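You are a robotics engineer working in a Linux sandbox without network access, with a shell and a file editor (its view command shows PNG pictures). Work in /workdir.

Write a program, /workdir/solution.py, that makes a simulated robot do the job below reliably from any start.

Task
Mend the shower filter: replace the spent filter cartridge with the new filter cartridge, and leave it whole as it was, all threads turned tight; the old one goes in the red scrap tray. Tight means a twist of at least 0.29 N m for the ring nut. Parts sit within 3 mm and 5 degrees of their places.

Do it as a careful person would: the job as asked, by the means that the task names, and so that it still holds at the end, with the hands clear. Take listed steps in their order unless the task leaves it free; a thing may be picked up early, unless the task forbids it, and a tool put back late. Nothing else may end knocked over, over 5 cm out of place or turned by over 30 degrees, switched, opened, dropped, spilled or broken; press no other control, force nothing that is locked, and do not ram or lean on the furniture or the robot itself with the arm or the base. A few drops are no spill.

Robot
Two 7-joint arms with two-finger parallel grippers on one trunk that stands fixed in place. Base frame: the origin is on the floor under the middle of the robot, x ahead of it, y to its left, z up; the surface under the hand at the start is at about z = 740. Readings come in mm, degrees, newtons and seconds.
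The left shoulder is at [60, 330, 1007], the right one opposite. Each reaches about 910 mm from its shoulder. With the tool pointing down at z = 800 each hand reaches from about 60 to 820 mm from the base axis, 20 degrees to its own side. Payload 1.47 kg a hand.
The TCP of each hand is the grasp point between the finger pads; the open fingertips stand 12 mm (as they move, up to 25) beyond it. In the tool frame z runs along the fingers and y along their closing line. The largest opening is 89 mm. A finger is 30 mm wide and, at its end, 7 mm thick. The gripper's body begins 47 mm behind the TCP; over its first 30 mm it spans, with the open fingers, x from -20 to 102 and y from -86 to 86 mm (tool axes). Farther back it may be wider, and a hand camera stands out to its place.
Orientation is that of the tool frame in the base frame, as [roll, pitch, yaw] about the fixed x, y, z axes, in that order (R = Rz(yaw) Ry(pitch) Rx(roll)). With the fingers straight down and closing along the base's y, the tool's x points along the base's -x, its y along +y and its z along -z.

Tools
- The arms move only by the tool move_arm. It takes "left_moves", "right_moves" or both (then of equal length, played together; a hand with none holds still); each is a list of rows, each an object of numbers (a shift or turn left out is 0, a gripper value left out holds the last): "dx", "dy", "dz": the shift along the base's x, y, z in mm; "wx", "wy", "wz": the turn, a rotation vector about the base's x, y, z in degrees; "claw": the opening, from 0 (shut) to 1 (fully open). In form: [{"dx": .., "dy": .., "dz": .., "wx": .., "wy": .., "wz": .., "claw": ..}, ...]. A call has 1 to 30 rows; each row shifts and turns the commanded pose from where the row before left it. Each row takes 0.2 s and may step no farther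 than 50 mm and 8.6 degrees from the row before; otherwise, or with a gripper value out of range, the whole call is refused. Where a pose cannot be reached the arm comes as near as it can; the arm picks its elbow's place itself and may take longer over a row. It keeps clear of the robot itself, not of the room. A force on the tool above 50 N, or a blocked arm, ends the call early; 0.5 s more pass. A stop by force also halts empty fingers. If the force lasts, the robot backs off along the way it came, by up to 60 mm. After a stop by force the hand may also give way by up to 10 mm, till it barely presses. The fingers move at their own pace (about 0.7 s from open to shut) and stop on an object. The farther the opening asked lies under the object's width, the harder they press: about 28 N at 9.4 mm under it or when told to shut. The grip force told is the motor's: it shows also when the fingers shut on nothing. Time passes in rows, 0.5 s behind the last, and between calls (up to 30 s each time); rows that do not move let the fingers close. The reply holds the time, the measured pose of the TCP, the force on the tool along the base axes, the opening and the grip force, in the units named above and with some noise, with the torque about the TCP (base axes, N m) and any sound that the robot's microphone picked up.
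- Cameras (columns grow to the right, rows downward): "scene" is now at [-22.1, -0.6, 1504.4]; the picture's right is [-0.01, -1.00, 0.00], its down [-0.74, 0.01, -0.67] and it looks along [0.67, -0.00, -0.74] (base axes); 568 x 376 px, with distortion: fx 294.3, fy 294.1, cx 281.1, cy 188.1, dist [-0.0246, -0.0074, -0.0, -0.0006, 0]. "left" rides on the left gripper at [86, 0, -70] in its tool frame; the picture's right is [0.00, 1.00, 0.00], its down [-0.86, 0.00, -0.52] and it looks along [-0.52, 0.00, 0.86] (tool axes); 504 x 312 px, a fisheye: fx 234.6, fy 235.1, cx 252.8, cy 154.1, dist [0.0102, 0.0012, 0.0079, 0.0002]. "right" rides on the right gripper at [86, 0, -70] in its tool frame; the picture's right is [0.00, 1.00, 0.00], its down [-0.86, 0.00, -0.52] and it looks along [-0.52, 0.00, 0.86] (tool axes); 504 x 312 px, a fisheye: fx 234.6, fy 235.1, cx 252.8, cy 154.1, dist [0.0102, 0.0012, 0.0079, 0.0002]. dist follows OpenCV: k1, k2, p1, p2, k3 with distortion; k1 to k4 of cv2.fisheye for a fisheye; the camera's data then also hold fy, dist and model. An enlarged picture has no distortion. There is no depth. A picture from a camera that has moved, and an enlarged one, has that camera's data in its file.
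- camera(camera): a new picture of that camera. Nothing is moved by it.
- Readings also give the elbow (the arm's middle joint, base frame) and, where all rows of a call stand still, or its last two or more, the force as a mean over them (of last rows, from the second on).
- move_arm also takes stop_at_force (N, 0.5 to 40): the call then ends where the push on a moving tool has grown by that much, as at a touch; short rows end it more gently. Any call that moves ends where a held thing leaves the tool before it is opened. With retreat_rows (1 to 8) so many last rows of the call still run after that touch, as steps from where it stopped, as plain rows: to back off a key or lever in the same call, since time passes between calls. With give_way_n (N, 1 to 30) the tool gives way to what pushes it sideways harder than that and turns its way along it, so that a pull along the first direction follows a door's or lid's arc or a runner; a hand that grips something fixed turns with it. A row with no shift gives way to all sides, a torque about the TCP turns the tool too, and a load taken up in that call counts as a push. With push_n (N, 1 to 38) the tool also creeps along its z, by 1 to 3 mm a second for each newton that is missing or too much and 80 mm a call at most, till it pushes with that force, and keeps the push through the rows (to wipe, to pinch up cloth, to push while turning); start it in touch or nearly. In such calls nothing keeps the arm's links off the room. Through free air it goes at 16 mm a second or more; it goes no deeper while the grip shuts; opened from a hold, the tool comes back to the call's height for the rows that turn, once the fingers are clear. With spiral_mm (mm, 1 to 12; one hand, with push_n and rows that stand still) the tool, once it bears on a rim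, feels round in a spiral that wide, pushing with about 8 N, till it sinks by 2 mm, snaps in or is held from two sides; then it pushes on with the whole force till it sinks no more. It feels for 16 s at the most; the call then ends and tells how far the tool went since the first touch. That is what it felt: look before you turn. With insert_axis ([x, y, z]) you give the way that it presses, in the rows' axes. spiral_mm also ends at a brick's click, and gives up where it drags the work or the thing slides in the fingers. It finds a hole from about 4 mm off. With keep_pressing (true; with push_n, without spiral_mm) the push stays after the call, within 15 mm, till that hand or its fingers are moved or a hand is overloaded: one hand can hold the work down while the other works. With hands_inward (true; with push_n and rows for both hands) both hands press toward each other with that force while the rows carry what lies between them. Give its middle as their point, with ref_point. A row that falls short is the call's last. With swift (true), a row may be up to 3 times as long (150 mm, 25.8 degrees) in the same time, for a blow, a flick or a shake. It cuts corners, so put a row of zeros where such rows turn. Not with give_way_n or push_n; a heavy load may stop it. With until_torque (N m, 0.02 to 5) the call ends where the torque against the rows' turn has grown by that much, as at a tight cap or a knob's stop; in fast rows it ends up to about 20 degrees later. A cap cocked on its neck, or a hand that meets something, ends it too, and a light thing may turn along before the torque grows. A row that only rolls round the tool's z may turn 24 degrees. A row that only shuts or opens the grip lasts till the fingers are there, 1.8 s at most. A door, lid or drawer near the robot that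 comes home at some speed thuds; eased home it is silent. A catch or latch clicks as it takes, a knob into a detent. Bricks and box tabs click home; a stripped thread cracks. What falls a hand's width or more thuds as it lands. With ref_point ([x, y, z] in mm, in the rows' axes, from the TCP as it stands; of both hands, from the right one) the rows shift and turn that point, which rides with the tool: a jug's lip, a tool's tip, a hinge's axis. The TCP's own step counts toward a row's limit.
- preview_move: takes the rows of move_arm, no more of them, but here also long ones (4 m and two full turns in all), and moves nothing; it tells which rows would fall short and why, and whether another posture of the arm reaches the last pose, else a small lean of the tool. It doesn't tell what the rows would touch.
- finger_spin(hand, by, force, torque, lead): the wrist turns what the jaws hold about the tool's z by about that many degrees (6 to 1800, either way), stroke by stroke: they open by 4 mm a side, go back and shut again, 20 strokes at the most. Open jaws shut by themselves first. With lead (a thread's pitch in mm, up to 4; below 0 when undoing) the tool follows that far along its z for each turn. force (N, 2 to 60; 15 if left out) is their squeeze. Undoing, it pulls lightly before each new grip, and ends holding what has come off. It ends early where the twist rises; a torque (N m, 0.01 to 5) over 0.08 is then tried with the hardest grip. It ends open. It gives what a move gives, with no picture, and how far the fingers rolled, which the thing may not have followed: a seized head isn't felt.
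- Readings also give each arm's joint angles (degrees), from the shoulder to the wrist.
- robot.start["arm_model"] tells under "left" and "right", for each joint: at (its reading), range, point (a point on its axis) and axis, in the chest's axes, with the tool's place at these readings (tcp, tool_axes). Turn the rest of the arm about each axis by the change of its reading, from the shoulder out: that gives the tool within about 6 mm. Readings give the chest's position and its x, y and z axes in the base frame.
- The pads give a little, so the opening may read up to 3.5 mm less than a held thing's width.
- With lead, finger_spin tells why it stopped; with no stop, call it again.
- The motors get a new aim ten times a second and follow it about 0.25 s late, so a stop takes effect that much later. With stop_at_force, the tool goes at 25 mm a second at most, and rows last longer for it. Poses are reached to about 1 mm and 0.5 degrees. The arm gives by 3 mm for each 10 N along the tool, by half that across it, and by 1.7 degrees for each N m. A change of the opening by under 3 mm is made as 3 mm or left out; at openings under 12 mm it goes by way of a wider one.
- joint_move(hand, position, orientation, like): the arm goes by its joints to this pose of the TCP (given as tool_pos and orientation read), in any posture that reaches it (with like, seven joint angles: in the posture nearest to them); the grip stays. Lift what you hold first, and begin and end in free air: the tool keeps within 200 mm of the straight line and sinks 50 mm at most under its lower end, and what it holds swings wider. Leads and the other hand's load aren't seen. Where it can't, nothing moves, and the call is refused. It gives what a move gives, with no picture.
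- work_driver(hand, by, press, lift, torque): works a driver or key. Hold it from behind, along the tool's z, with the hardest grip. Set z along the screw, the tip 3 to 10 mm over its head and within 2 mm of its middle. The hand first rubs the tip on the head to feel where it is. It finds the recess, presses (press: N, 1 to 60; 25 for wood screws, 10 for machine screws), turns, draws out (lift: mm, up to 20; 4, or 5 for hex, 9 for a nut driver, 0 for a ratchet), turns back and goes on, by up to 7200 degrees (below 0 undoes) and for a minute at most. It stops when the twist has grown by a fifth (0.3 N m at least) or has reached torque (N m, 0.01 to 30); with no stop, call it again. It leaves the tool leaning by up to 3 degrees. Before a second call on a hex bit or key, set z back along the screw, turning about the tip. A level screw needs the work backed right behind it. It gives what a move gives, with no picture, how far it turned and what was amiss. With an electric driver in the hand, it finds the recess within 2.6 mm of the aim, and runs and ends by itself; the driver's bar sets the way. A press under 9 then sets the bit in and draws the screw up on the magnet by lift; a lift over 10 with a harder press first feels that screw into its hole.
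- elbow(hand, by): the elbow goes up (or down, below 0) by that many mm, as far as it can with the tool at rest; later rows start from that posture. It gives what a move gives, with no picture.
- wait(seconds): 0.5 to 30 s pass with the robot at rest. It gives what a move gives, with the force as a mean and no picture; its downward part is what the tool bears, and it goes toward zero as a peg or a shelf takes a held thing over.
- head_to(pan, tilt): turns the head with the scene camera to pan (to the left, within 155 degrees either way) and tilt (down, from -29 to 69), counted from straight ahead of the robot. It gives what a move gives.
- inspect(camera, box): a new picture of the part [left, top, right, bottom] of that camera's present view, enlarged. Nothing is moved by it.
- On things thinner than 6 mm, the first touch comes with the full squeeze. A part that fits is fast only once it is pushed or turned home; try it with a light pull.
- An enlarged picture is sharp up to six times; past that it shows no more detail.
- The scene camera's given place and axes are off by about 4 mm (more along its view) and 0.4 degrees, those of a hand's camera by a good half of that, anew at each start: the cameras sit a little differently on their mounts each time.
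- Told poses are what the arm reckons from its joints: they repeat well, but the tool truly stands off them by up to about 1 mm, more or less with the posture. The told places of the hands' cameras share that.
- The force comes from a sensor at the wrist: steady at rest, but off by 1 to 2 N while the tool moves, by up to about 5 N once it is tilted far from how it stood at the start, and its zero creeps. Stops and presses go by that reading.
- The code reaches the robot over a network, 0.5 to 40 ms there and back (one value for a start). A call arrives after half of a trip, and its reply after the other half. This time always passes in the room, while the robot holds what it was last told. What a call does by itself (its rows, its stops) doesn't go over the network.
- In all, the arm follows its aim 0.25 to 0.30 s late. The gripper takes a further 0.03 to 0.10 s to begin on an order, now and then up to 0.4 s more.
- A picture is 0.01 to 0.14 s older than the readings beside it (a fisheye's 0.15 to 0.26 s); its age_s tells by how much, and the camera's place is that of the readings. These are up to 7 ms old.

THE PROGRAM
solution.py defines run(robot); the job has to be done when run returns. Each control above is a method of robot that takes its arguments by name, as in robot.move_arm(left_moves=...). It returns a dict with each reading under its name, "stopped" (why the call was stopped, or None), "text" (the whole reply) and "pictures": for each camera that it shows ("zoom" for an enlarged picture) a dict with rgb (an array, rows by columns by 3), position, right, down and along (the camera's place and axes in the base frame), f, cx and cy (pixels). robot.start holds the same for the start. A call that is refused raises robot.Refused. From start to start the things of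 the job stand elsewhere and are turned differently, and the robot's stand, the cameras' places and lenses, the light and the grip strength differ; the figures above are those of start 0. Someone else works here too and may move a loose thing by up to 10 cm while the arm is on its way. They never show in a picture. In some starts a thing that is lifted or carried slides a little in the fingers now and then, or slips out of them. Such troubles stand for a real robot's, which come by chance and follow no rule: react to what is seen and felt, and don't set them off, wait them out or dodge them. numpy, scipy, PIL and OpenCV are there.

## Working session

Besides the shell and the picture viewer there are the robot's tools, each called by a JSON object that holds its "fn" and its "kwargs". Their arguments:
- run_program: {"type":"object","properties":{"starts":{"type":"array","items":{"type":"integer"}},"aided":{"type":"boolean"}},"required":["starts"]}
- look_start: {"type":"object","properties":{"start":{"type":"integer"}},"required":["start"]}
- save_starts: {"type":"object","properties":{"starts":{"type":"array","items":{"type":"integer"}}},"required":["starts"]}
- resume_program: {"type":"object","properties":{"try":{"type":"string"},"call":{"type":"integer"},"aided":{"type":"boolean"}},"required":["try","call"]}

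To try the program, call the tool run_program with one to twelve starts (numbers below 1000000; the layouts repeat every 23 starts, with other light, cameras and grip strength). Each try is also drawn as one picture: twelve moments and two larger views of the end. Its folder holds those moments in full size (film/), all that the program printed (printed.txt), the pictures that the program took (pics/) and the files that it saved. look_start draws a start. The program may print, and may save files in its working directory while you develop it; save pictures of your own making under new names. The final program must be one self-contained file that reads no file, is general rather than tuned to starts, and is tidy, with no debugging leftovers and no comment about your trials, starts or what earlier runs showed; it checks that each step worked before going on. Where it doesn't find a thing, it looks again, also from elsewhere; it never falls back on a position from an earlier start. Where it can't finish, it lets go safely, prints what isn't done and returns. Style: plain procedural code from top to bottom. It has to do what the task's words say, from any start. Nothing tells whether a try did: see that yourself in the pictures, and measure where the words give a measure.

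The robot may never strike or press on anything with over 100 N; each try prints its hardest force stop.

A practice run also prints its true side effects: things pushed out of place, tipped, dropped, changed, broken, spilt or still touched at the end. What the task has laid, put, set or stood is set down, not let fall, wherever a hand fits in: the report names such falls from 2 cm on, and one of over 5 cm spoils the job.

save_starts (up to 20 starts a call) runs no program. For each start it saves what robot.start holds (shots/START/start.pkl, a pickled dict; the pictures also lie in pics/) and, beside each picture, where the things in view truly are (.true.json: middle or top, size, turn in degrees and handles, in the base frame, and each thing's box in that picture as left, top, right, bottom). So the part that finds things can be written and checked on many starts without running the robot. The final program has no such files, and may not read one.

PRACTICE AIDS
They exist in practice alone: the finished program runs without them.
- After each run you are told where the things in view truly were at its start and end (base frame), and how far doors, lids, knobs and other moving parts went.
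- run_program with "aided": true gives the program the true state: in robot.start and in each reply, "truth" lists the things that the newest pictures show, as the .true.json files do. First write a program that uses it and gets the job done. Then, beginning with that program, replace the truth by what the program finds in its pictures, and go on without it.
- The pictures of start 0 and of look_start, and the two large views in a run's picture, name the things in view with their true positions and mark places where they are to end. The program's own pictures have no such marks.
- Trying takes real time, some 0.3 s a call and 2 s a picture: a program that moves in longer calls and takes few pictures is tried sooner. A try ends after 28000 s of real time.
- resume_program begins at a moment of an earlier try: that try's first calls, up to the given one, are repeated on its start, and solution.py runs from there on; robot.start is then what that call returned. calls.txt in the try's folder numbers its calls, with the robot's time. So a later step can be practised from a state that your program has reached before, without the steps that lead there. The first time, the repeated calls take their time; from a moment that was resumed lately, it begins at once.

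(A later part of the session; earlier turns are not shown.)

View /workdir/m0.png

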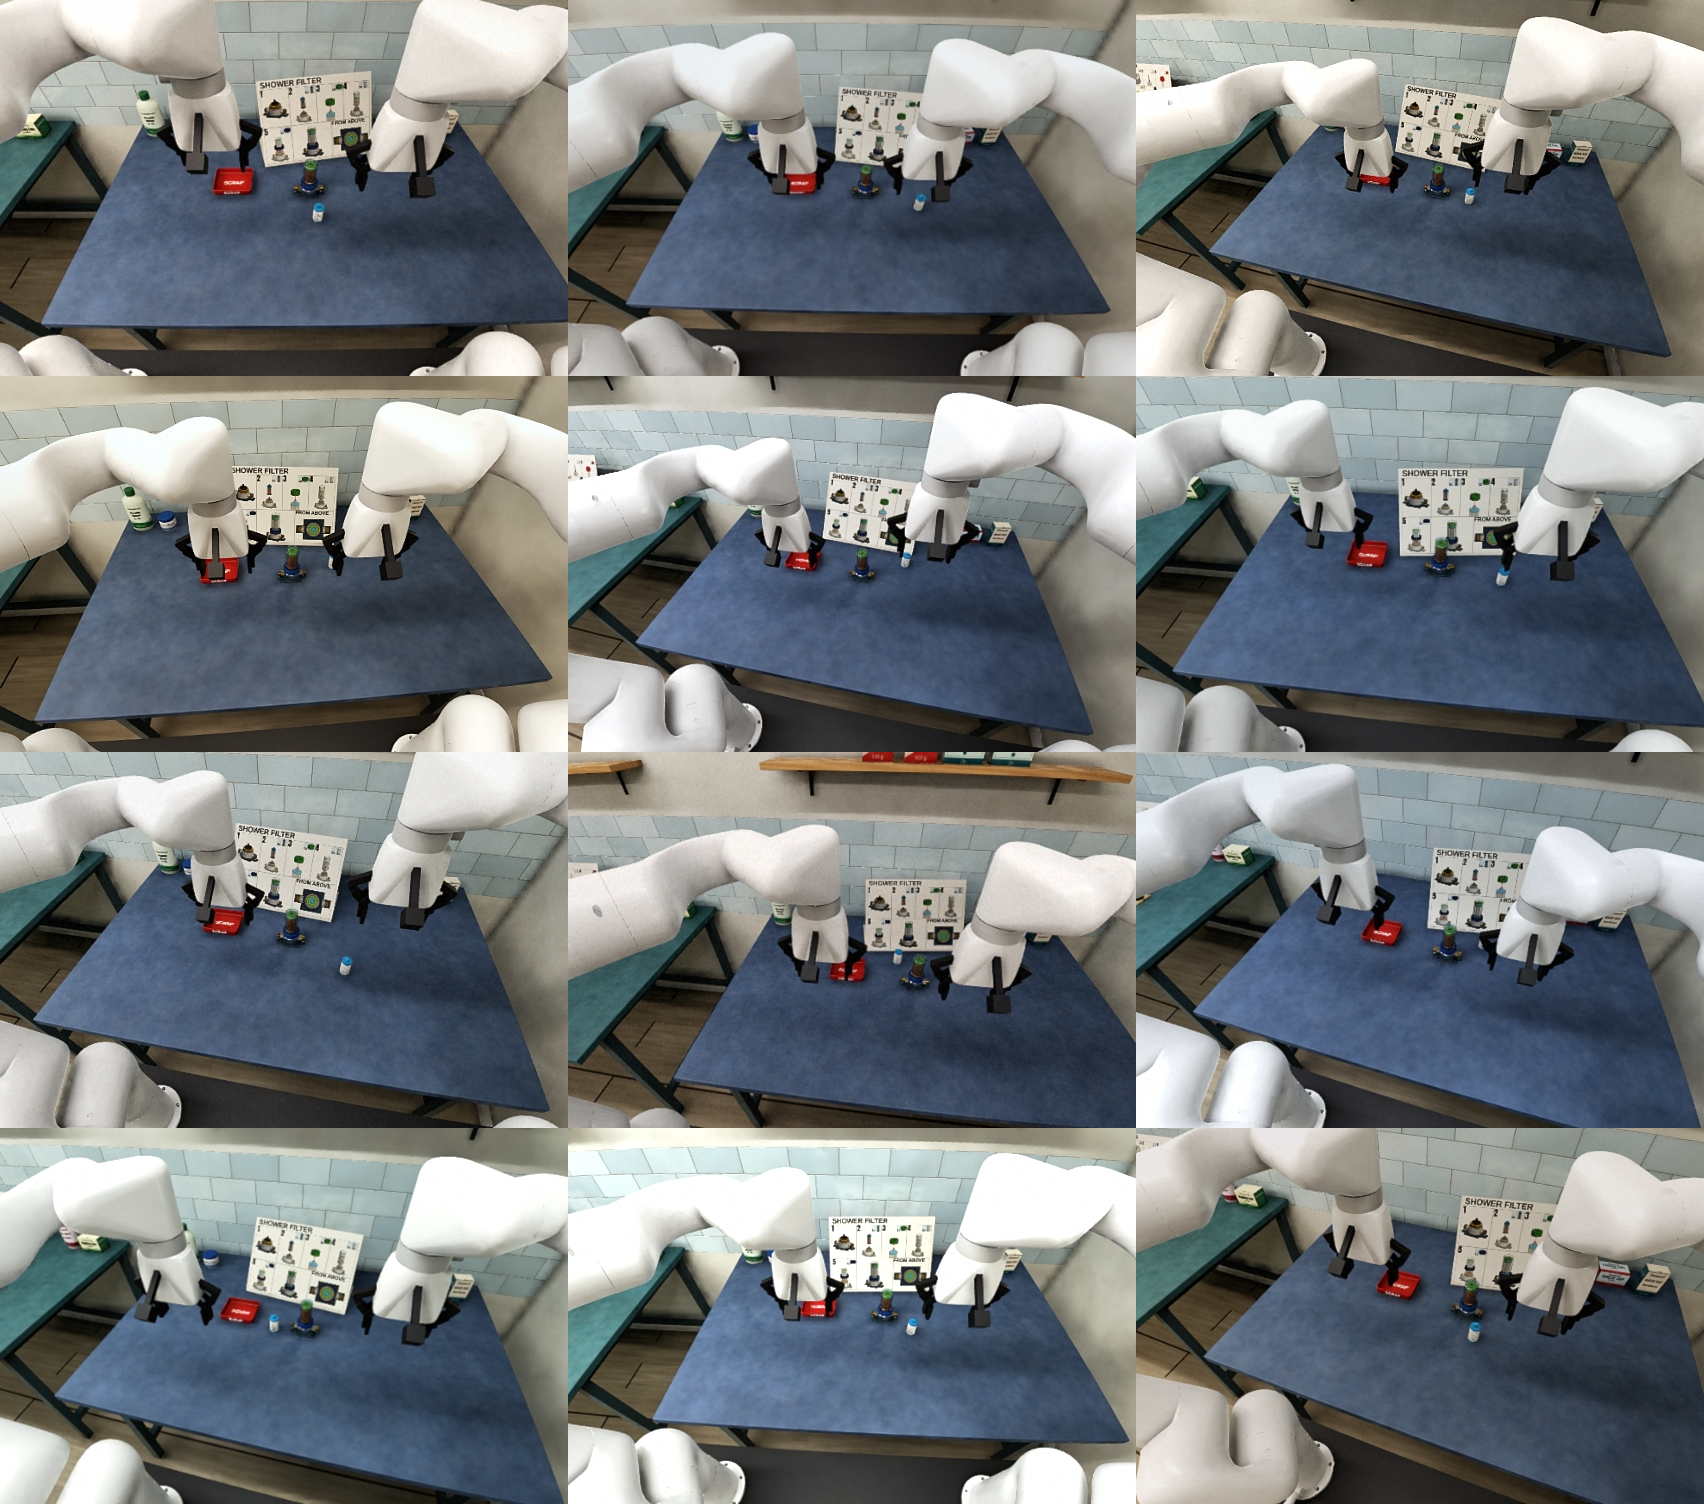

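View /workdir/m1.png

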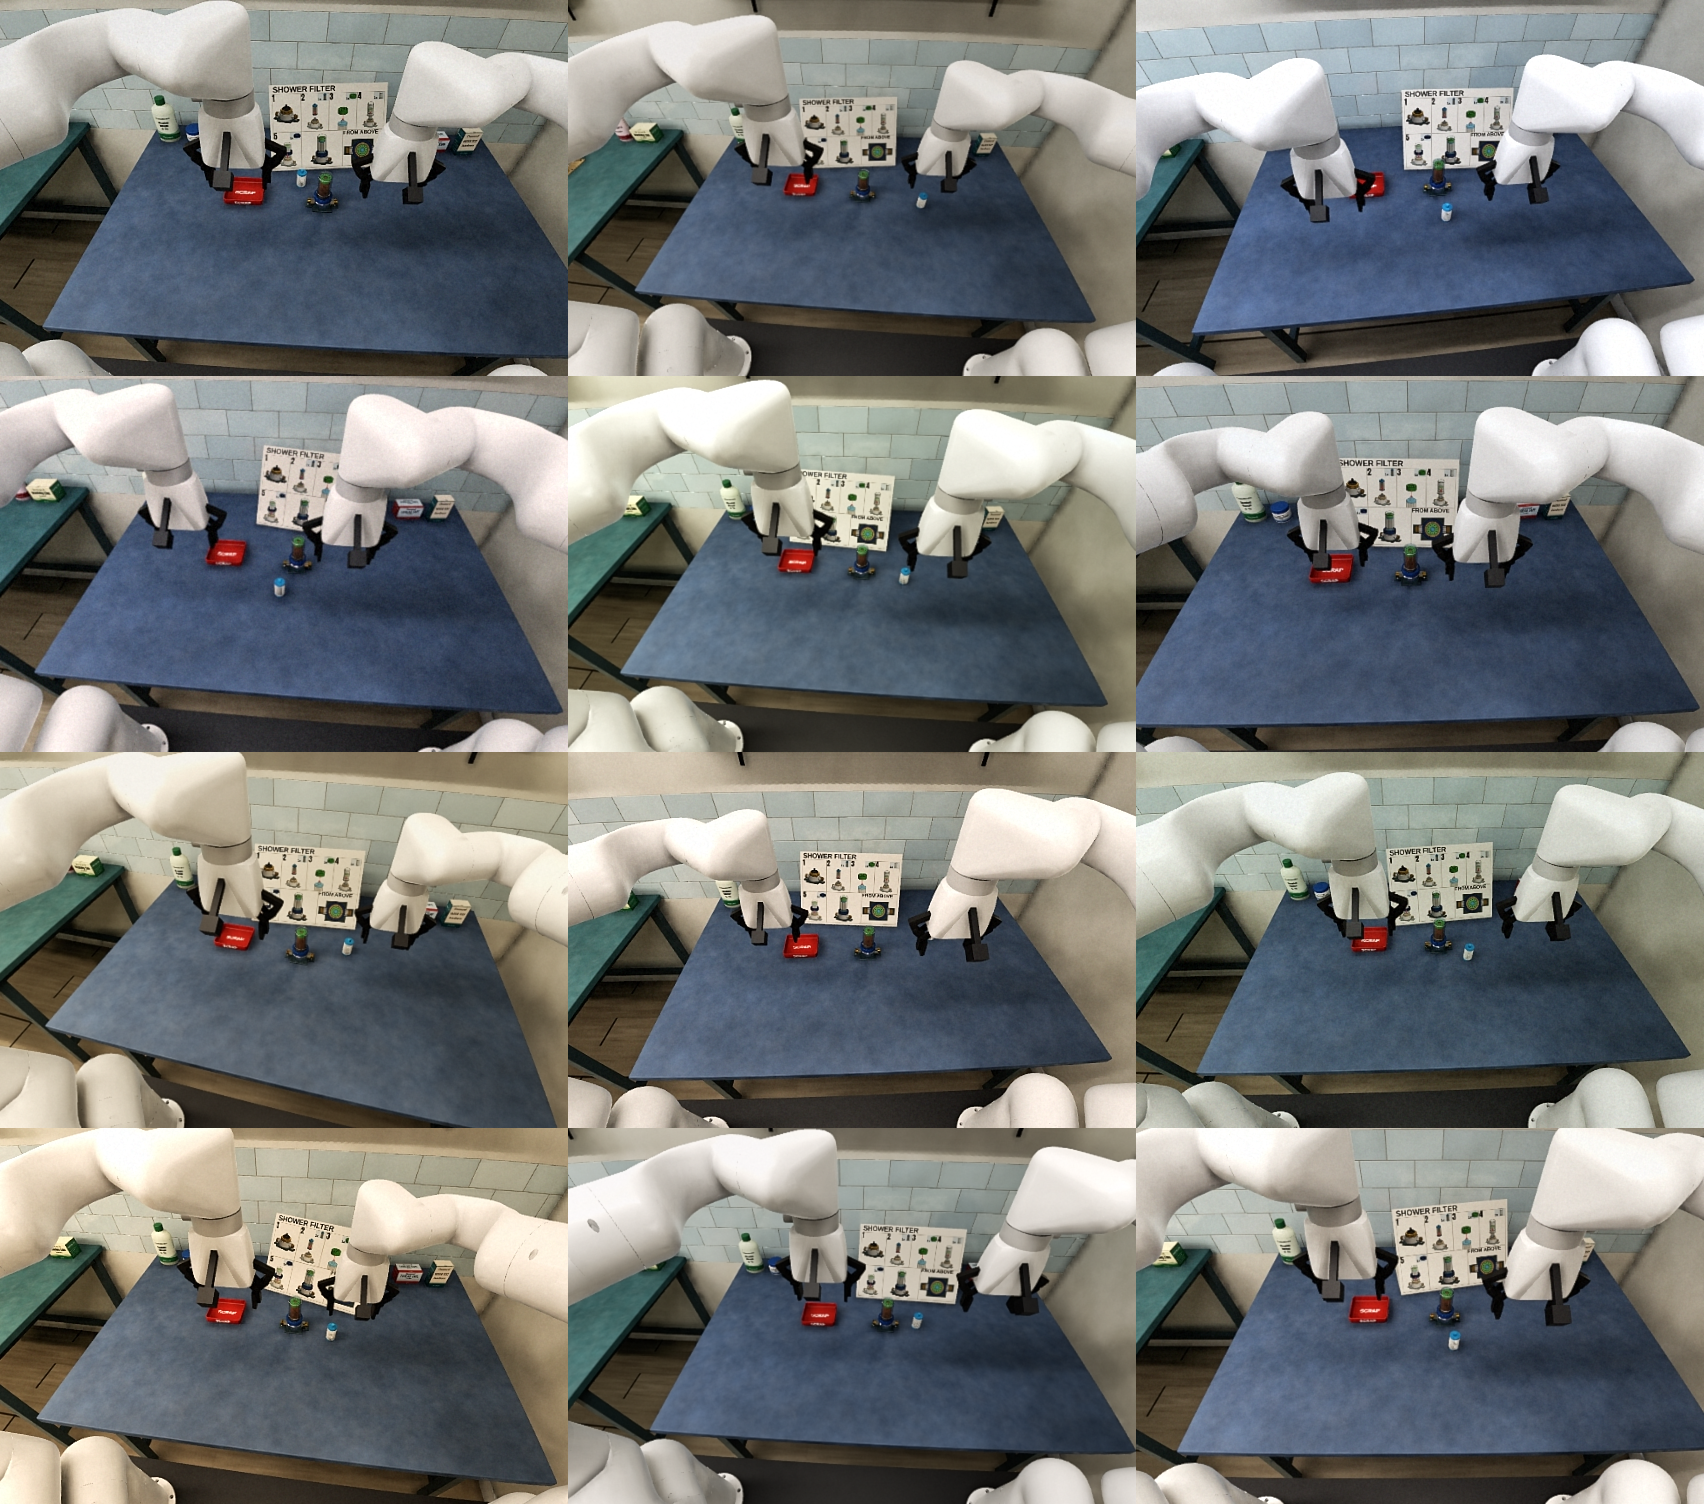

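```bash
cd /workdir; mkdir -p dev; cat > dev/lib0.py <<'EOF'
import numpy as np, cv2
from scipy.spatial.transform import Rotation as Rot
S = {}
def upd(r):
    S['r'] = r
    return r
def pose(h):
    r = S['r']
    return np.array(r[h+'_tool_pos'], float), Rot.from_euler('xyz', r[h+'_orientation'], degrees=True)
def down(yaw=0, lean=0):
    return Rot.from_euler('z', yaw, degrees=True)*Rot.from_euler('y', -lean, degrees=True)*Rot.from_euler('xyz', [180,0,180], degrees=True)
def brief(r, h):
    print('  t=%.1f'%r['time_s'], h, r[h+'_tool_pos'], r[h+'_orientation'], 'F', r[h+'_wrist_force'], 'T', r[h+'_ft_torque'], 'w', r[h+'_gripper_width'], r[h+'_gripper_force'], 'stopped', r['stopped'])
def goto(robot, h, p=None, R=None, claw=None, step=40, astep=8, hold=0, **kw):
    p0, R0 = pose(h)
    p = p0 if p is None else np.array(p, float)
    R = R0 if R is None else R
    w = (R*R0.inv()).as_rotvec(degrees=True)
    n = max(1, int(np.ceil(np.linalg.norm(p-p0)/step)), int(np.ceil(np.linalg.norm(w)/astep)))
    d = (p-p0)/n; w = w/n
    row = dict(dx=d[0], dy=d[1], dz=d[2], wx=w[0], wy=w[1], wz=w[2])
    if claw is not None: row['claw'] = claw
    rows = [dict((k, float(v)) for k, v in row.items())]*n + [{'dx':0}]*hold
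    while rows:
        r = upd(robot.move_arm(**{h+'_moves': rows[:30]}, **kw)); rows = rows[30:]
        if r['stopped']: break
    brief(r, h)
    return r
def save(name, pic):
    cv2.imwrite(name+'.png', pic['rgb'][:, :, ::-1])
def proj(pic, P):
    P = np.atleast_2d(P) - np.array(pic['position'])
    x, y, z = P@np.array(pic['right']), P@np.array(pic['down']), P@np.array(pic['along'])
    d = pic.get('dist'); fy = pic.get('fy', pic['f'])
    if pic.get('model') == 'fisheye':
        r = np.hypot(x, y); th = np.arctan2(r, z)
        td = th*(1+d[0]*th**2+d[1]*th**4+d[2]*th**6+d[3]*th**8)
        u, v = x/np.maximum(r,1e-9)*td, y/np.maximum(r,1e-9)*td
    else:
        u, v = x/z, y/z
        if d is not None:
            r2 = u*u+v*v; k = 1+d[0]*r2+d[1]*r2**2+d[4]*r2**3
            u, v = u*k+2*d[2]*u*v+d[3]*(r2+2*u*u), v*k+d[2]*(r2+2*v*v)+2*d[3]*u*v
    return np.stack([pic['f']*u+pic['cx'], fy*v+pic['cy']], -1)
def zoom(robot, cam, P, half, name=None):
    pic = robot.camera(camera=cam)['pictures'][cam]
    u, v = proj(pic, P)[0]
    H, W = pic['rgb'].shape[:2]
    box = [int(max(0,u-half)), int(max(0,v-half)), int(min(W-1,u+half)), int(min(H-1,v+half))]
    r = robot.inspect(camera=cam, box=box)
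    z = r['pictures']['zoom']
    print(name, box, {k:(v if k!='rgb' else v.shape) for k, v in z.items()})
    if name: save(name, z); save(name+'_full', pic)
    return z
def truth(r, name):
    t = r['truth']
    t = t['things'] if isinstance(t, dict) and 'things' in t else t
    for x in t:
        if x['name'] == name: return x
EOF
cat > dev/e1.py <<'EOF'
def run(robot):
    upd(robot.start)
    print(robot.start['truth'])
    C = np.array([658,-100,830.])
    r = goto(robot, 'left', [350, 400, 1050], down())
    print(r['text']); print(r.keys(), r['pictures'].keys())
    goto(robot, 'right', [350, -400, 1050], down())
    zoom(robot, 'scene', C, 40, 'sc_filter')
    zoom(robot, 'scene', [900,-100,860], 65, 'sc_card')
    goto(robot, 'right', [560, -100, 950], down(0, 45))
    zoom(robot, 'right', [900,-100,880], 110, 'h_card')
    goto(robot, 'right', [640, -100, 960], down(0, 0))
    zoom(robot, 'right', C, 70, 'h_top')
    goto(robot, 'right', [620, -220, 880], down(55, 30))
    zoom(robot, 'right', C-[0,0,20], 120, 'h_side')
    zoom(robot, 'right', C+[0,0,30], 50, 'h_side_top')
    zoom(robot, 'right', C-[0,0,45], 60, 'h_side_bot')
    zoom(robot, 'right', [541,-120,776], 60, 'h_new')
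EOF
cat dev/lib0.py dev/e1.py > solution.py
```

```text
(no output)
```

{"fn": "run_program", "kwargs": {"starts": [0], "aided": true}}

```text
start 0: the program ran to its end; ended at 13 s after 21 calls; force stops 0; side effects: none; picture: runs/003_start0/film.png
truly, at the start (base frame, mm): new filter cartridge middle [541.0, -120.0, 776.0], turned -98.0 degrees; strainer ring middle [658.0, -100.0, 862.0], turned -90.0 degrees; clear filter dome middle [658.0, -100.0, 832.0], turned -90.0 degrees; ring nut middle [658.0, -100.0, 785.0], turned -90.0 degrees; spent filter cartridge middle [658.0, -100.0, 829.0], turned -90.0 degrees; scrap top [698.0, 160.0, 744.0], turned -90.0 degrees
truly, at the end (base frame, mm): new filter cartridge middle [541.0, -120.0, 776.0], turned -98.0 degrees; strainer ring middle [658.0, -100.0, 862.0], turned -90.0 degrees; clear filter dome middle [658.0, -100.0, 832.0], turned -90.0 degrees; ring nut middle [658.0, -100.0, 785.0], turned -90.0 degrees; spent filter cartridge middle [658.0, -100.0, 829.0], turned -90.0 degrees; scrap top [698.0, 160.0, 744.0], turned -90.0 degrees; shower filter leaflet middle [913.0, -137.0, 873.0], turned -79.0 degrees; red scrap tray middle [698.0, 160.0, 752.0], turned -90.0 degrees
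  0.0056, -0.6732]), 'along': array([ 0.6732, -0.0051, -0.7394]), 'f': 1380.9, 'cx': 147.9, 'cy': 264.0, 'age_s': 0.035, 'rgb': (377, 568, 3)}
sc_card [240, 56, 370, 186] {'position': array([-2.2100e+01, -6.0000e-01,  1.5044e+03]), 'right': array([-0.0076, -1.    ,  0.    ]), 'down': array([-0.7394,  0.0056, -0.6732]), 'along': array([ 0.6732, -0.0051, -0.7395]), 'f': 845.1, 'cx': 214.4, 'cy': 382.6, 'age_s': 0.032, 'rgb': (377, 568, 3)}
  t=7.3 right [558.9, -100.9, 950.1] [179.9, 44.9, 179.8] F [0.6, 0.6, 0.1] T [-0.05, 0.05, -0.09] w 89.0 0.1 stopped None
h_card [143, 71, 363, 291] {'position': array([ 449.2, -100.6,  939.3]), 'right': array([0.0015, 1.    , 0.0012]), 'down': array([ 0.2433, -0.0015,  0.97  ]), 'along': array([ 0.97  , -0.0012, -0.2433]), 'f': 437.9, 'cx': 251.2, 'cy': 182.6, 'age_s': 0.182, 'rgb': (504, 504, 3)}
  t=10.0 right [640.1, -100.1, 959.1] [-179.9, 0.1, -179.9] F [0.2, 0.2, -0.1] T [-0.02, 0.04, 0.0] w 89.0 0.1 stopped None
h_top [183, 68, 323, 208] {'position': array([ 554.6, -100.2, 1028.5]), 'right': array([-0.0019,  1.    , -0.0012]), 'down': array([0.8552, 0.0023, 0.5184]), 'along': array([ 0.5184, -0.    , -0.8552]), 'f': 782.7, 'cx': 251.2, 'cy': 312.5, 'age_s': 0.173, 'rgb': (504, 504, 3)}
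  t=13.0 right [622.2, -203.7, 889.7] [177.8, 26.3, -133.2] F [0.1, 0.4, 0.0] T [-0.05, 0.01, -0.01] w 89.0 0.1 stopped None
h_side [172, 56, 412, 296] {'position': array([ 550.7, -283.6,  914.5]), 'right': array([-0.7399,  0.6718,  0.0356]), 'down': array([0.3845, 0.379 , 0.8418]), 'along': array([ 0.552 ,  0.6365, -0.5387]), 'f': 370.6, 'cx': 154.6, 'cy': 195.7, 'age_s': 0.179, 'rgb': (504, 504, 3)}
h_side_top [248, 175, 348, 275] {'position': array([ 550.7, -283.5,  914.5]), 'right': array([-0.7399,  0.6718,  0.0356]), 'down': array([0.3845, 0.379 , 0.8418]), 'along': array([ 0.552 ,  0.6365, -0.5387]), 'f': 989.0, 'cx': 29.0, 'cy': -88.6, 'age_s': 0.166, 'rgb': (504, 504, 3)}
h_side_bot [229, 95, 349, 215] {'position': array([ 550.7, -283.5,  914.5]), 'right': array([-0.74  ,  0.6717,  0.0356]), 'down': array([0.3845, 0.379 , 0.8417]), 'along': array([ 0.552 ,  0.6365, -0.5387]), 'f': 912.4, 'cx': 96.7, 'cy': 247.9, 'age_s': 0.162, 'rgb': (504, 504, 3)}
h_new [324, 25, 444, 145] {'position': array([ 550.7, -283.5,  914.5]), 'right': array([-0.74  ,  0.6717,  0.0356]), 'down': array([0.3845, 0.379 , 0.8417]), 'along': array([ 0.552 ,  0.6365, -0.5387]), 'f': 567.8, 'cx': -177.9, 'cy': 492.9, 'age_s': 0.169, 'rgb': (504, 504, 3)}
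```

```bash
cd /workdir; ls -R runs/003_start0 | head -80; cat runs/003_start0/printed.txt | cut -c1-600 | head -40; cat runs/003_start0/calls.txt
```

```text
runs/003_start0:
calls.txt
film
film.png
h_card.png
h_card_full.png
h_new.png
h_new_full.png
h_side.png
h_side_bot.png
h_side_bot_full.png
h_side_full.png
h_side_top.png
h_side_top_full.png
h_top.png
h_top_full.png
pics
printed.txt
sc_card.png
sc_card_full.png
sc_filter.png
sc_filter_full.png
solution.py

runs/003_start0/film:
00_0s.png
01_0s.png
02_5s.png
03_5s.png
04_5s.png
05_5s.png
06_5s.png
07_10s.png
08_10s.png
09_10s.png
10_13s.png
11_13s.png

runs/003_start0/pics:
000_left.json
000_left.png
000_right.json
000_right.png
000_scene.json
000_scene.png
003_scene.json
003_scene.png
004_zoom.json
004_zoom.png
005_scene.json
005_scene.png
006_zoom.json
006_zoom.png
008_right.json
008_right.png
009_zoom.json
009_zoom.png
012_right.json
012_right.png
013_zoom.json
013_zoom.png
015_right.json
015_right.png
016_zoom.json
016_zoom.png
017_right.json
017_right.png
018_zoom.json
018_zoom.png
019_right.json
019_right.png
020_zoom.json
020_zoom.png
021_right.json
021_right.png
022_zoom.json
022_zoom.png
[{'name': 'new filter cartridge', 'centre': [541.0, -120.0, 776.0], 'size': [32.0, 32.0, 72.0], 'yaw': -98.0, 'tilt': 0, 'foot_top_z': [740.0, 812.0]}, {'name': 'strainer ring', 'centre': [658.0, -100.0, 862.0], 'size': [33.0, 33.0, 14.0], 'yaw': -90.0, 'tilt': 0, 'foot_top_z': [855.0, 869.0]}, {'name': 'clear filter dome', 'centre': [658.0, -100.0, 832.0], 'size': [49.0, 49.0, 93.0], 'yaw': -90.0, 'tilt': 0, 'foot_top_z': [786.0, 879.0]}, {'name': 'ring nut', 'centre': [658.0, -100.0, 785.0], 'size': [58.0, 58.0, 18.0], 'yaw': -90.0, 'tilt': 0, 'foot_top_z': [776.0, 794.0]}, {'name': 'spent f
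  t=2.1 left [349.2, 399.9, 1049.2] [-179.8, 0.0, -180.0] F [-0.1, -0.3, 0.3] T [0.05, -0.01, 0.0] w 89.0 0.0 stopped None
time_s: 2.1
left_tool_pos: [349.2, 399.9, 1049.2]
left_orientation: [-179.8, 0.0, -180.0]
left_wrist_force: [-0.1, -0.3, 0.3]
left_ft_torque: [0.05, -0.01, 0.0]
left_gripper_width: 89.0
left_gripper_force: 0.0
left_joint angles: [38.1, -47.1, -35.0, 133.7, -24.6, 87.9, -166.4]
left_elbow: [-66.9, 468.0, 1237.9]
right_tool_pos: [340.4, -194.3, 1124.1]
right_orientation: [-180.0, 0.0, 180.0]
right_wrist_force: [0.2, 0.5, 0.1]
right_ft_torque: [-0.09, 0.03, 0.0]
right_gripper_width: 89.0
right_gripper_force: 0.1
right_joint angles: [63.7, -35.5, -24.8, 119.0, -14.1, 93.8, -137.9]
right_elbow: [22.1, -457.1, 1273.0]
left joints allow a turn about the tool's z of: [70.0, -360.0]
chest position: [-0.1, 0.1, 1007.0]
chest axes: [[1.0, 0.0, 0.0], [0.0, 1.0, 0.0], [0.0, 0.0, 1.0]]
head pan, tilt: [-0.4, 47.7]
dict_keys(['stopped', 'text', 'time_s', 'left_tool_pos', 'left_orientation', 'left_wrist_force', 'left_ft_torque', 'left_gripper_width', 'left_gripper_force', 'left_joint angles', 'left_elbow', 'right_tool_pos', 'right_orientation', 'right_wrist_force', 'right_ft_torque', 'right_gripper_width', 'right_gripper_force', 'right_joint angles', 'right_elbow', "left joints allow a turn about the tool's z of", 'chest position', 'chest axes', 'head pan, tilt', 'truth', 'pictures']) dict_keys([])
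  t=4.7 right [350.5, -399.0, 1051.1] [-180.0, 0.0, -179.9] F [0.1, 0.2, -0.2] T [-0.03, 0.03, 0.01] w 89.0 0.1 stopped None
sc_filter [270, 132, 350, 212] {'position': array([-2.2100e+01, -6.0000e-01,  1.5044e+03]), 'right': array([-0.0076, -1.    ,  0.    ]), 'down': array([-0.7394,  0.0056, -0.6732]), 'along': array([ 0.6732, -0.0051, -0.7394]), 'f': 1380.9, 'cx': 147.9, 'cy': 264.0, 'age_s': 0.035, 'rgb': (377, 568, 3)}
sc_card [240, 56, 370, 186] {'position': array([-2.2100e+01, -6.0000e-01,  1.5044e+03]), 'right': array([-0.0076, -1.    ,  0.    ]), 'down': array([-0.7394,  0.0056, -0.6732]), 'along': array([ 0.6732, -0.0051, -0.7395]), 'f': 845.1, 'cx': 214.4, 'cy': 382.6, 'age_s': 0.032, 'rgb': (377, 568, 3)}
  t=7.3 right [558.9, -100.9, 950.1] [179.9, 44.9, 179.8] F [0.6, 0.6, 0.1] T [-0.05, 0.05, -0.09] w 89.0 0.1 stopped None
h_card [143, 71, 363, 291] {'position': array([ 449.2, -100.6,  939.3]), 'right': array([0.0015, 1.    , 0.0012]), 'down': array([ 0.2433, -0.0015,  0.97  ]), 'along': array([ 0.97  , -0.0012, -0.2433]), 'f': 437.9, 'cx': 251.2, 'cy': 182.6, 'age_s': 0.182, 'rgb': (504, 504, 3)}
  t=10.0 right [640.1, -100.1, 959.1] [-179.9, 0.1, -179.9] F [0.2, 0.2, -0.1] T [-0.02, 0.04, 0.0] w 89.0 0.1 stopped None
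h_top [183, 68, 323, 208] {'position': array([ 554.6, -100.2, 1028.5]), 'right': array([-0.0019,  1.    , -0.0012]), 'down': array([0.8552, 0.0023, 0.5184]), 'along': array([ 0.5184, -0.    , -0.8552]), 'f': 782.7, 'cx': 251.2, 'cy': 312.5, 'age_s': 0.173, 'rgb': (504, 504, 3)}
  t=13.0 right [622.2, -203.7, 889.7] [177.8, 26.3, -133.2] F [0.1, 0.4, 0.0] T [-0.05, 0.01, -0.01] w 89.0 0.1 stopped None
h_side [172, 56, 412, 296] {'position': array([ 550.7, -283.6,  914.5]), 'right': array([-0.7399,  0.6718,  0.0356]), 'down': array([0.3845, 0.379 , 0.8418]), 'along': array([ 0.552 ,  0.6365, -0.5387]), 'f': 370.6, 'cx': 154.6, 'cy': 195.7, 'age_s': 0.179, 'rgb': (504, 504, 3)}
h_side_top [248, 175, 348, 275] {'position': array([ 550.7, -283.5,  914.5]), 'right': array([-0.7399,  0.6718,  0.0356]), 'down': array([0.3845, 0.379 , 0.8418]), 'along': array([ 0.552 ,  0.6365, -0.5387]), 'f': 989.0, 'cx': 29.0, 'cy': -88.6, 'age_s': 0.166, 'rgb': (504, 504, 3)}
h_side_bot [229, 95, 349, 215] {'position': array([ 550.7, -283.5,  914.5]), 'right': array([-0.74  ,  0.6717,  0.0356]), 'down': array([0.3845, 0.379 , 0.8417]), 'along': array([ 0.552 ,  0.6365, -0.5387]), 'f': 912.4, 'cx': 96.7, 'cy': 247.9, 'age_s': 0.162, 'rgb': (504, 504, 3)}
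h_new [324, 25, 444, 145] {'position': array([ 550.7, -283.5,  914.5]), 'right': array([-0.74  ,  0.6717,  0.0356]), 'down': array([0.3845, 0.379 , 0.8417]), 'along': array([ 0.552 ,  0.6365, -0.5387]), 'f': 567.8, 'cx': -177.9, 'cy': 492.9, 'age_s': 0.169, 'rgb': (504, 504, 3)}
1 2.1 s move_arm
2 4.7 s move_arm
3 4.7 s camera
4 4.7 s inspect
5 4.7 s camera
6 4.7 s inspect
7 7.3 s move_arm
8 7.3 s camera
9 7.3 s inspect
10 10.0 s move_arm
11 10.0 s camera
12 10.0 s inspect
13 13.0 s move_arm
14 13.0 s camera
15 13.0 s inspect
16 13.1 s camera
17 13.1 s inspect
18 13.1 s camera
19 13.1 s inspect
20 13.1 s camera
21 13.1 s inspect
```

```bash
cd /workdir/runs/003_start0; python3 -c "
import cv2,numpy as np
R=lambda n:cv2.imread(n+'.png')[::-1,::-1]
cv2.imwrite('/workdir/m0.png',np.vstack([np.hstack([R('h_card'),R('h_top'),R('h_side')]),np.hstack([R('h_side_top'),R('h_side_bot'),R('h_new')])]))
cv2.imwrite('/workdir/m1.png',np.hstack([cv2.imread('sc_filter.png'),cv2.imread('sc_card.png')]))
"
```

```text
(no output)
```

View /workdir/m0.png

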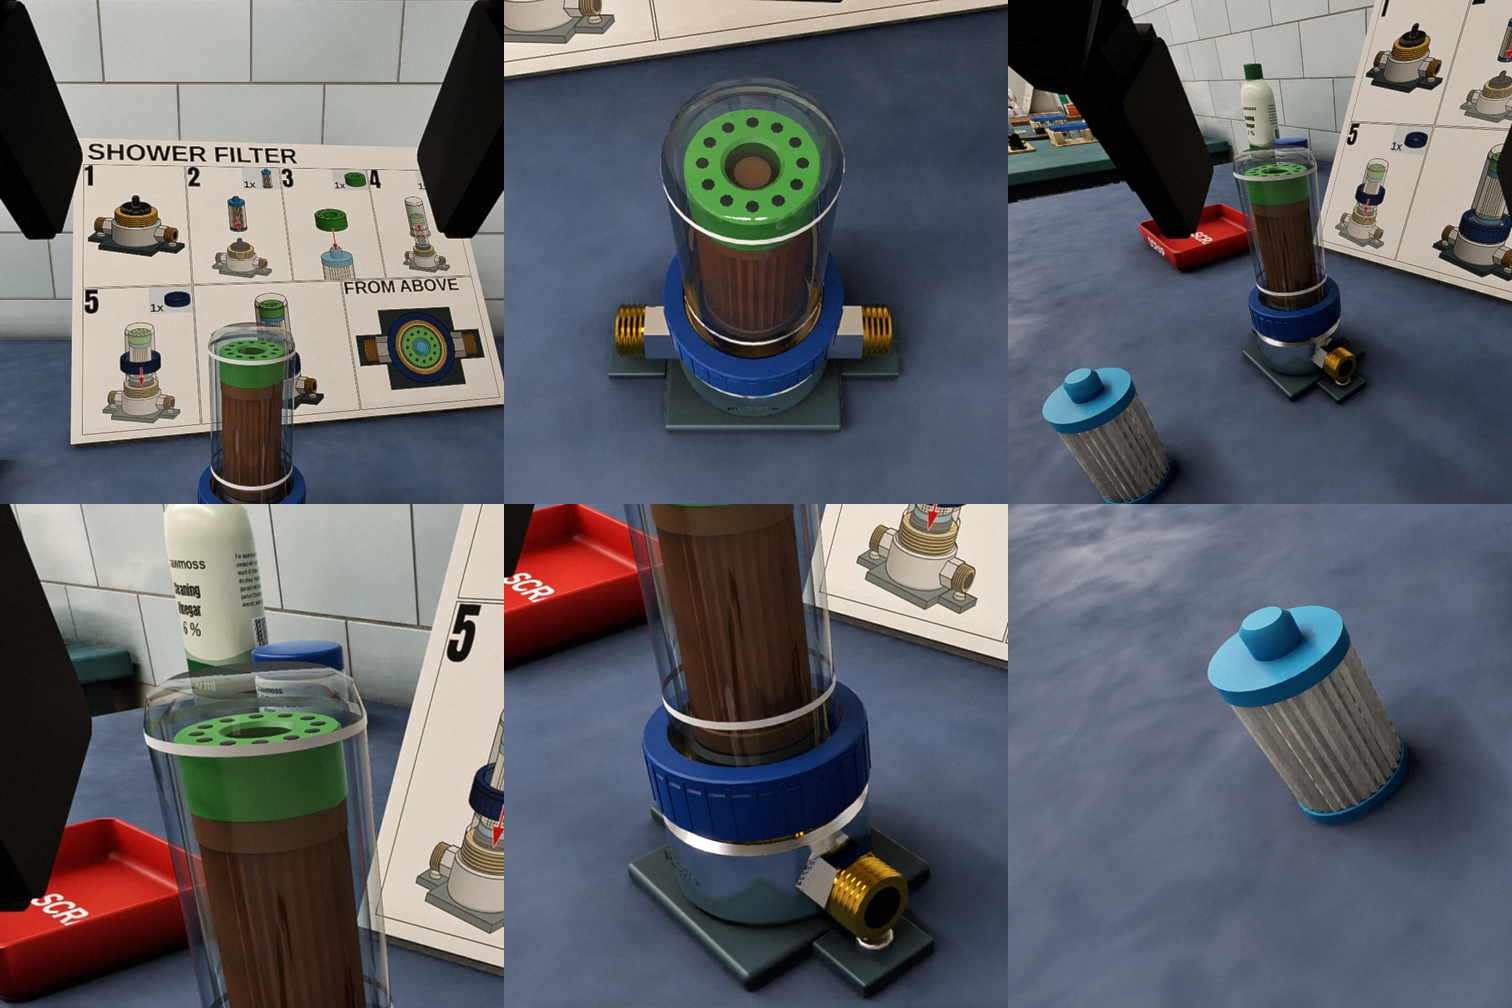

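View /workdir/m1.png

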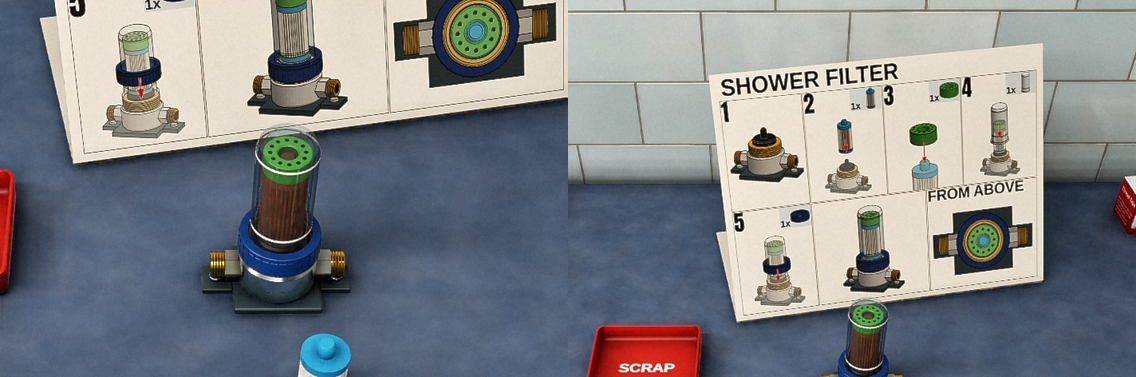

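```bash
cd /workdir; cat > dev/ov.py <<'EOF'
import sys, json, numpy as np, cv2
sys.path.insert(0,'/workdir/dev')
from lib0 import proj
def load(path):
    p = json.load(open(path+'.json')); p['rgb'] = cv2.imread(path+'.png')[:, :, ::-1]
    return p
def overlay(p, C, circles, k=2, flip=True):
    im = cv2.resize(p['rgb'][:, :, ::-1], None, fx=k, fy=k, interpolation=cv2.INTER_CUBIC)
    a = np.linspace(0, 2*np.pi, 72)
    for r, z in circles:
        uv = proj(p, np.stack([C[0]+r*np.cos(a), C[1]+r*np.sin(a), z+0*a], 1))
        for u, v in uv:
            if abs(u)<1e4 and abs(v)<1e4: cv2.circle(im, (int((u+.5)*k), int((v+.5)*k)), 1, (0,255,255), -1)
    return im[::-1, ::-1] if flip else im
EOF
python3 -c "
import sys; sys.path.insert(0,'dev')
from ov import *
circ=[(29,794),(29,776),(22,872),(16.5,869),(16.5,855),(22,801)]
ims=[overlay(load('runs/003_start0/pics/%s_zoom'%n),[658,-100],circ,1.5) for n in ['013','018','020']]
cv2.imwrite('m0.png',np.hstack(ims))
"
cat > dev/e2.py <<'EOF'
def run(robot):
    upd(robot.start)
    C = np.array([658,-100,0.])
    goto(robot, 'left', [350, 400, 1050], down())
    az, lean = -20, 45
    u = np.array([np.cos(np.radians(az)), np.sin(np.radians(az)), 0])
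    R = down(az, lean)
    G = C - 9.2*u + [0,0,801]
    goto(robot, 'right', G-80*u+[0,0,100], R)
    goto(robot, 'right', G-50*u+[0,0,20], R, stop_at_force=6)
    r = goto(robot, 'right', G, R, stop_at_force=4, claw=0.8)
    print(r['text'])
    r = goto(robot, 'right', G, R, hold=2)
    zoom(robot, 'scene', C+[-40,0,810], 48, 'sc1')
    save('h1', robot.camera(camera='right')['pictures']['right'])
    for w in (62, 57, 52, 45):
        r = upd(robot.move_arm(right_moves=[{'claw': w/89}, {'dx':0}, {'dx':0}])); brief(r, 'right')
    zoom(robot, 'scene', C+[-40,0,810], 48, 'sc2')
    save('h2', robot.camera(camera='right')['pictures']['right'])
    for i in range(12):
        p, _ = pose('right')
        ref = C+[0,0,790]-p
        r = upd(robot.move_arm(right_moves=[{'wz': 1 if i<4 else 4}]*2+[{'dx':0}]*2, ref_point=ref.tolist())); brief(r, 'right')
    print(r['text'])
    zoom(robot, 'scene', C+[-40,0,810], 48, 'sc3')
    save('h3', robot.camera(camera='right')['pictures']['right'])
EOF
cat dev/lib0.py dev/e2.py > solution.py
```

```text
(no output)
```

View /workdir/m0.png

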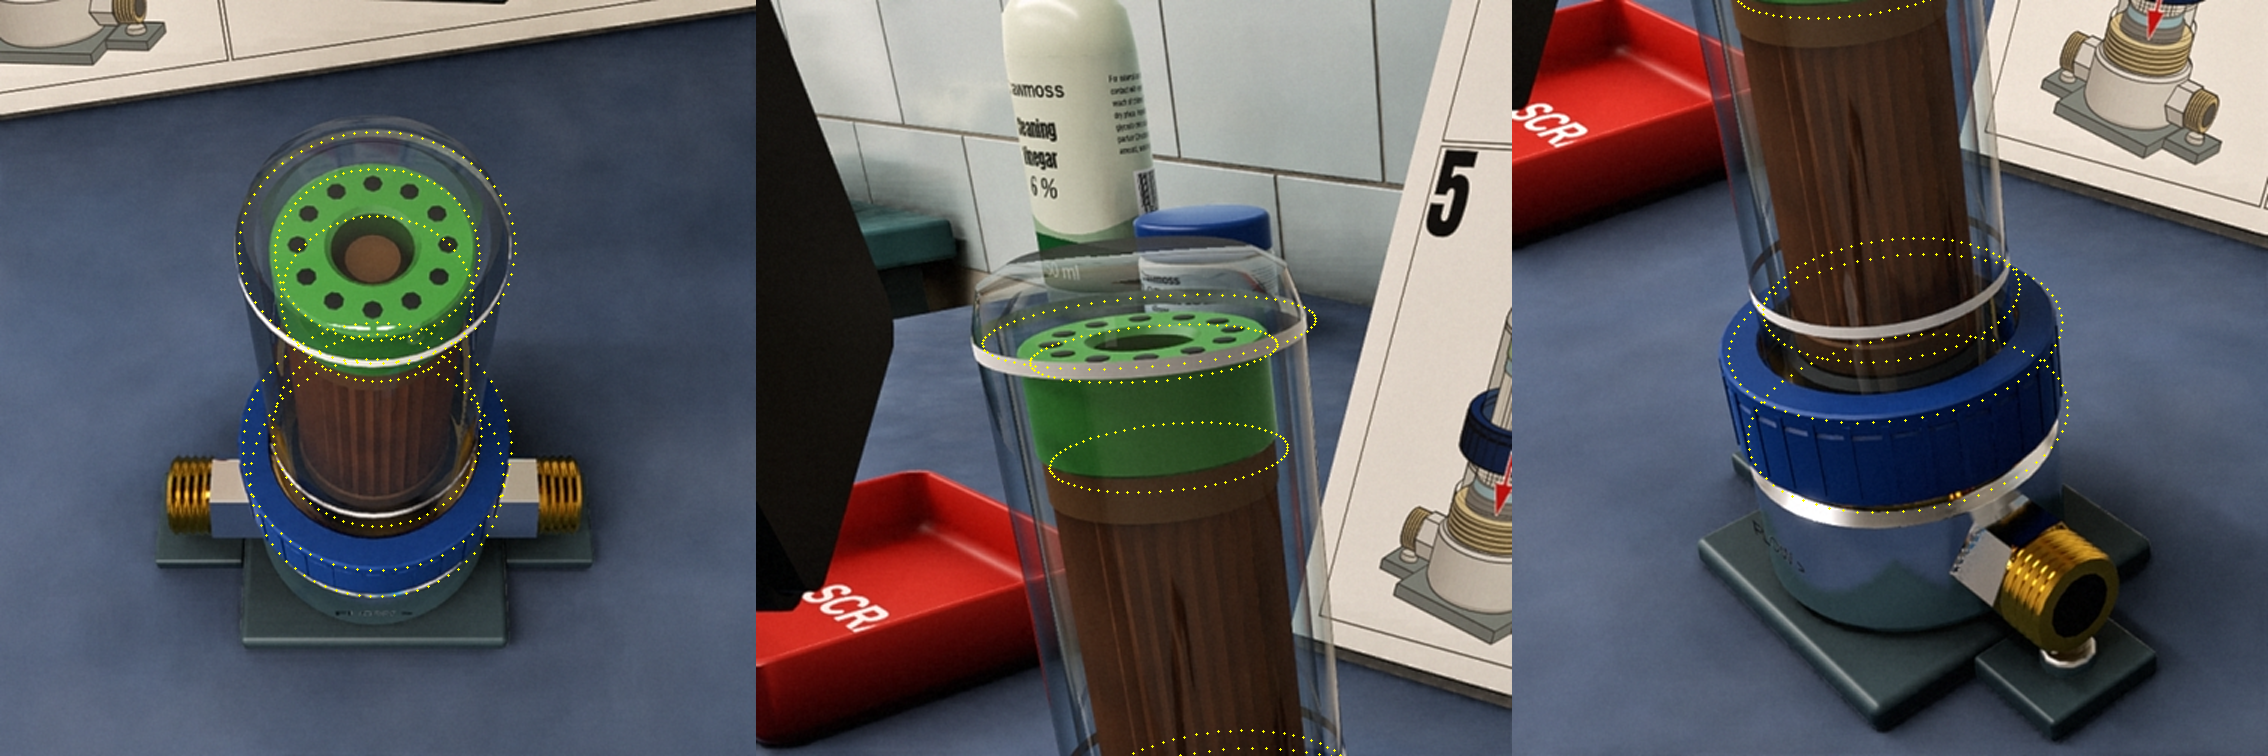

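{"fn": "run_program", "kwargs": {"starts": [12], "aided": true}}

```text
start 12: the program ran to its end; ended at 35 s after 30 calls; force stops 0; side effects: sf ring is still touched; picture: runs/004_start12/film.png
truly, at the start (base frame, mm): new filter cartridge middle [749.0, -31.0, 776.0], turned -149.0 degrees; strainer ring middle [658.0, -100.0, 862.0], turned -90.0 degrees; clear filter dome middle [658.0, -100.0, 832.0], turned -90.0 degrees; ring nut middle [658.0, -100.0, 785.0], turned -90.0 degrees; spent filter cartridge middle [658.0, -100.0, 829.0], turned -90.0 degrees; scrap top [698.0, 160.0, 744.0], turned -90.0 degrees
truly, at the end (base frame, mm): new filter cartridge middle [749.0, -31.0, 776.0], turned -149.0 degrees; strainer ring middle [658.0, -100.0, 862.0], turned -90.0 degrees; clear filter dome middle [658.0, -100.0, 832.0], turned -90.0 degrees; ring nut middle [658.0, -100.0, 785.0], turned -18.0 degrees; spent filter cartridge middle [658.0, -100.0, 829.0], turned -90.0 degrees; scrap top [698.0, 160.0, 744.0], turned -90.0 degrees; shower filter leaflet middle [935.0, -120.0, 873.0], turned -83.0 degrees; red scrap tray middle [698.0, 160.0, 752.0], turned -90.0 degrees
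.2] F [0.8, 1.0, 0.7] T [-0.06, 0.08, -0.11] w 58.0 26.0 stopped None
  t=23.2 right [649.5, -97.7, 801.5] [-179.9, 45.0, 165.9] F [0.6, 1.1, 0.5] T [-0.13, 0.05, -0.16] w 58.0 26.0 stopped None
  t=24.5 right [649.4, -97.8, 801.5] [-179.9, 45.0, 168.0] F [0.4, 0.8, 0.5] T [-0.09, 0.08, -0.1] w 58.0 26.1 stopped None
  t=25.9 right [649.2, -99.2, 801.5] [-179.9, 45.0, 176.1] F [0.8, 1.0, 0.5] T [0.0, 0.13, -0.07] w 58.0 25.8 stopped None
  t=27.2 right [649.0, -100.4, 801.6] [-179.9, 45.0, -176.0] F [1.3, 0.3, 0.6] T [0.08, 0.2, -0.09] w 58.0 25.5 stopped None
  t=28.6 right [649.2, -101.8, 801.7] [-179.9, 45.0, -168.0] F [0.6, 0.4, 0.5] T [-0.16, 0.05, -0.11] w 58.0 25.9 stopped None
  t=30.0 right [649.6, -103.1, 801.6] [-179.9, 45.0, -159.9] F [1.1, 0.6, 0.5] T [0.0, 0.1, -0.08] w 58.0 26.4 stopped None
  t=31.3 right [650.1, -104.2, 801.5] [-179.9, 45.0, -152.1] F [0.1, 0.9, 1.2] T [-0.35, 0.03, -0.15] w 58.0 25.7 stopped None
  t=32.7 right [650.8, -105.2, 801.5] [-179.9, 45.0, -144.0] F [2.4, 1.1, 0.7] T [-0.33, 0.03, -0.13] w 58.0 25.6 stopped None
  t=34.0 right [651.8, -106.5, 801.6] [-179.9, 45.0, -135.8] F [0.0, 1.0, 0.7] T [-0.18, 0.06, -0.12] w 58.0 25.9 stopped None
  t=35.4 right [652.7, -107.3, 801.9] [-179.9, 44.9, -128.1] F [1.4, 0.7, 0.6] T [-0.14, 0.03, -0.07] w 58.0 25.9 stopped None
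time_s: 35.4
left_tool_pos: [350.5, 399.6, 1050.0]
left_orientation: [180.0, -0.1, -179.9]
left_wrist_force: [-0.3, -0.1, 0.1]
left_mean force: [-0.32, -0.11, -0.15]
left_ft_torque: [0.0, -0.06, 0.0]
left_gripper_width: 88.8
left_gripper_force: 0.0
left_joint angles: [36.7, -45.9, -34.1, 133.4, -23.7, 87.5, -167.3]
left_elbow: [-67.0, 461.1, 1241.8]
right_tool_pos: [652.7, -107.3, 801.9]
right_orientation: [-179.9, 44.9, -128.1]
right_wrist_force: [1.4, 0.7, 0.6]
right_mean force: [0.37, 0.86, 0.78]
right_ft_torque: [-0.14, 0.03, -0.07]
right_gripper_width: 58.0
right_gripper_force: 25.9
right_joint angles: [44.5, 69.1, -62.0, 92.9, -63.7, -70.8, -109.6]
right_elbow: [294.0, -164.9, 1089.1]
right joints allow a turn about the tool's z of: [290.0, -90.0]
chest position: [0.1, -0.0, 1006.9]
chest axes: [[1.0, 0.0, 0.0], [0.0, 1.0, 0.0], [0.0, 0.0, 1.0]]
head pan, tilt: [2.9, 45.3]
sc3 [277, 153, 373, 249] {'position': array([ -20.2,    4.1, 1507.7]), 'right': array([ 0.0501, -0.9987,  0.    ]), 'down': array([-0.7102, -0.0356, -0.7031]), 'along': array([ 0.7022,  0.0352, -0.7111]), 'f': 1191.2, 'cx': 111.7, 'cy': 137.4, 'age_s': 0.044, 'rgb': (377, 568, 3)}
```

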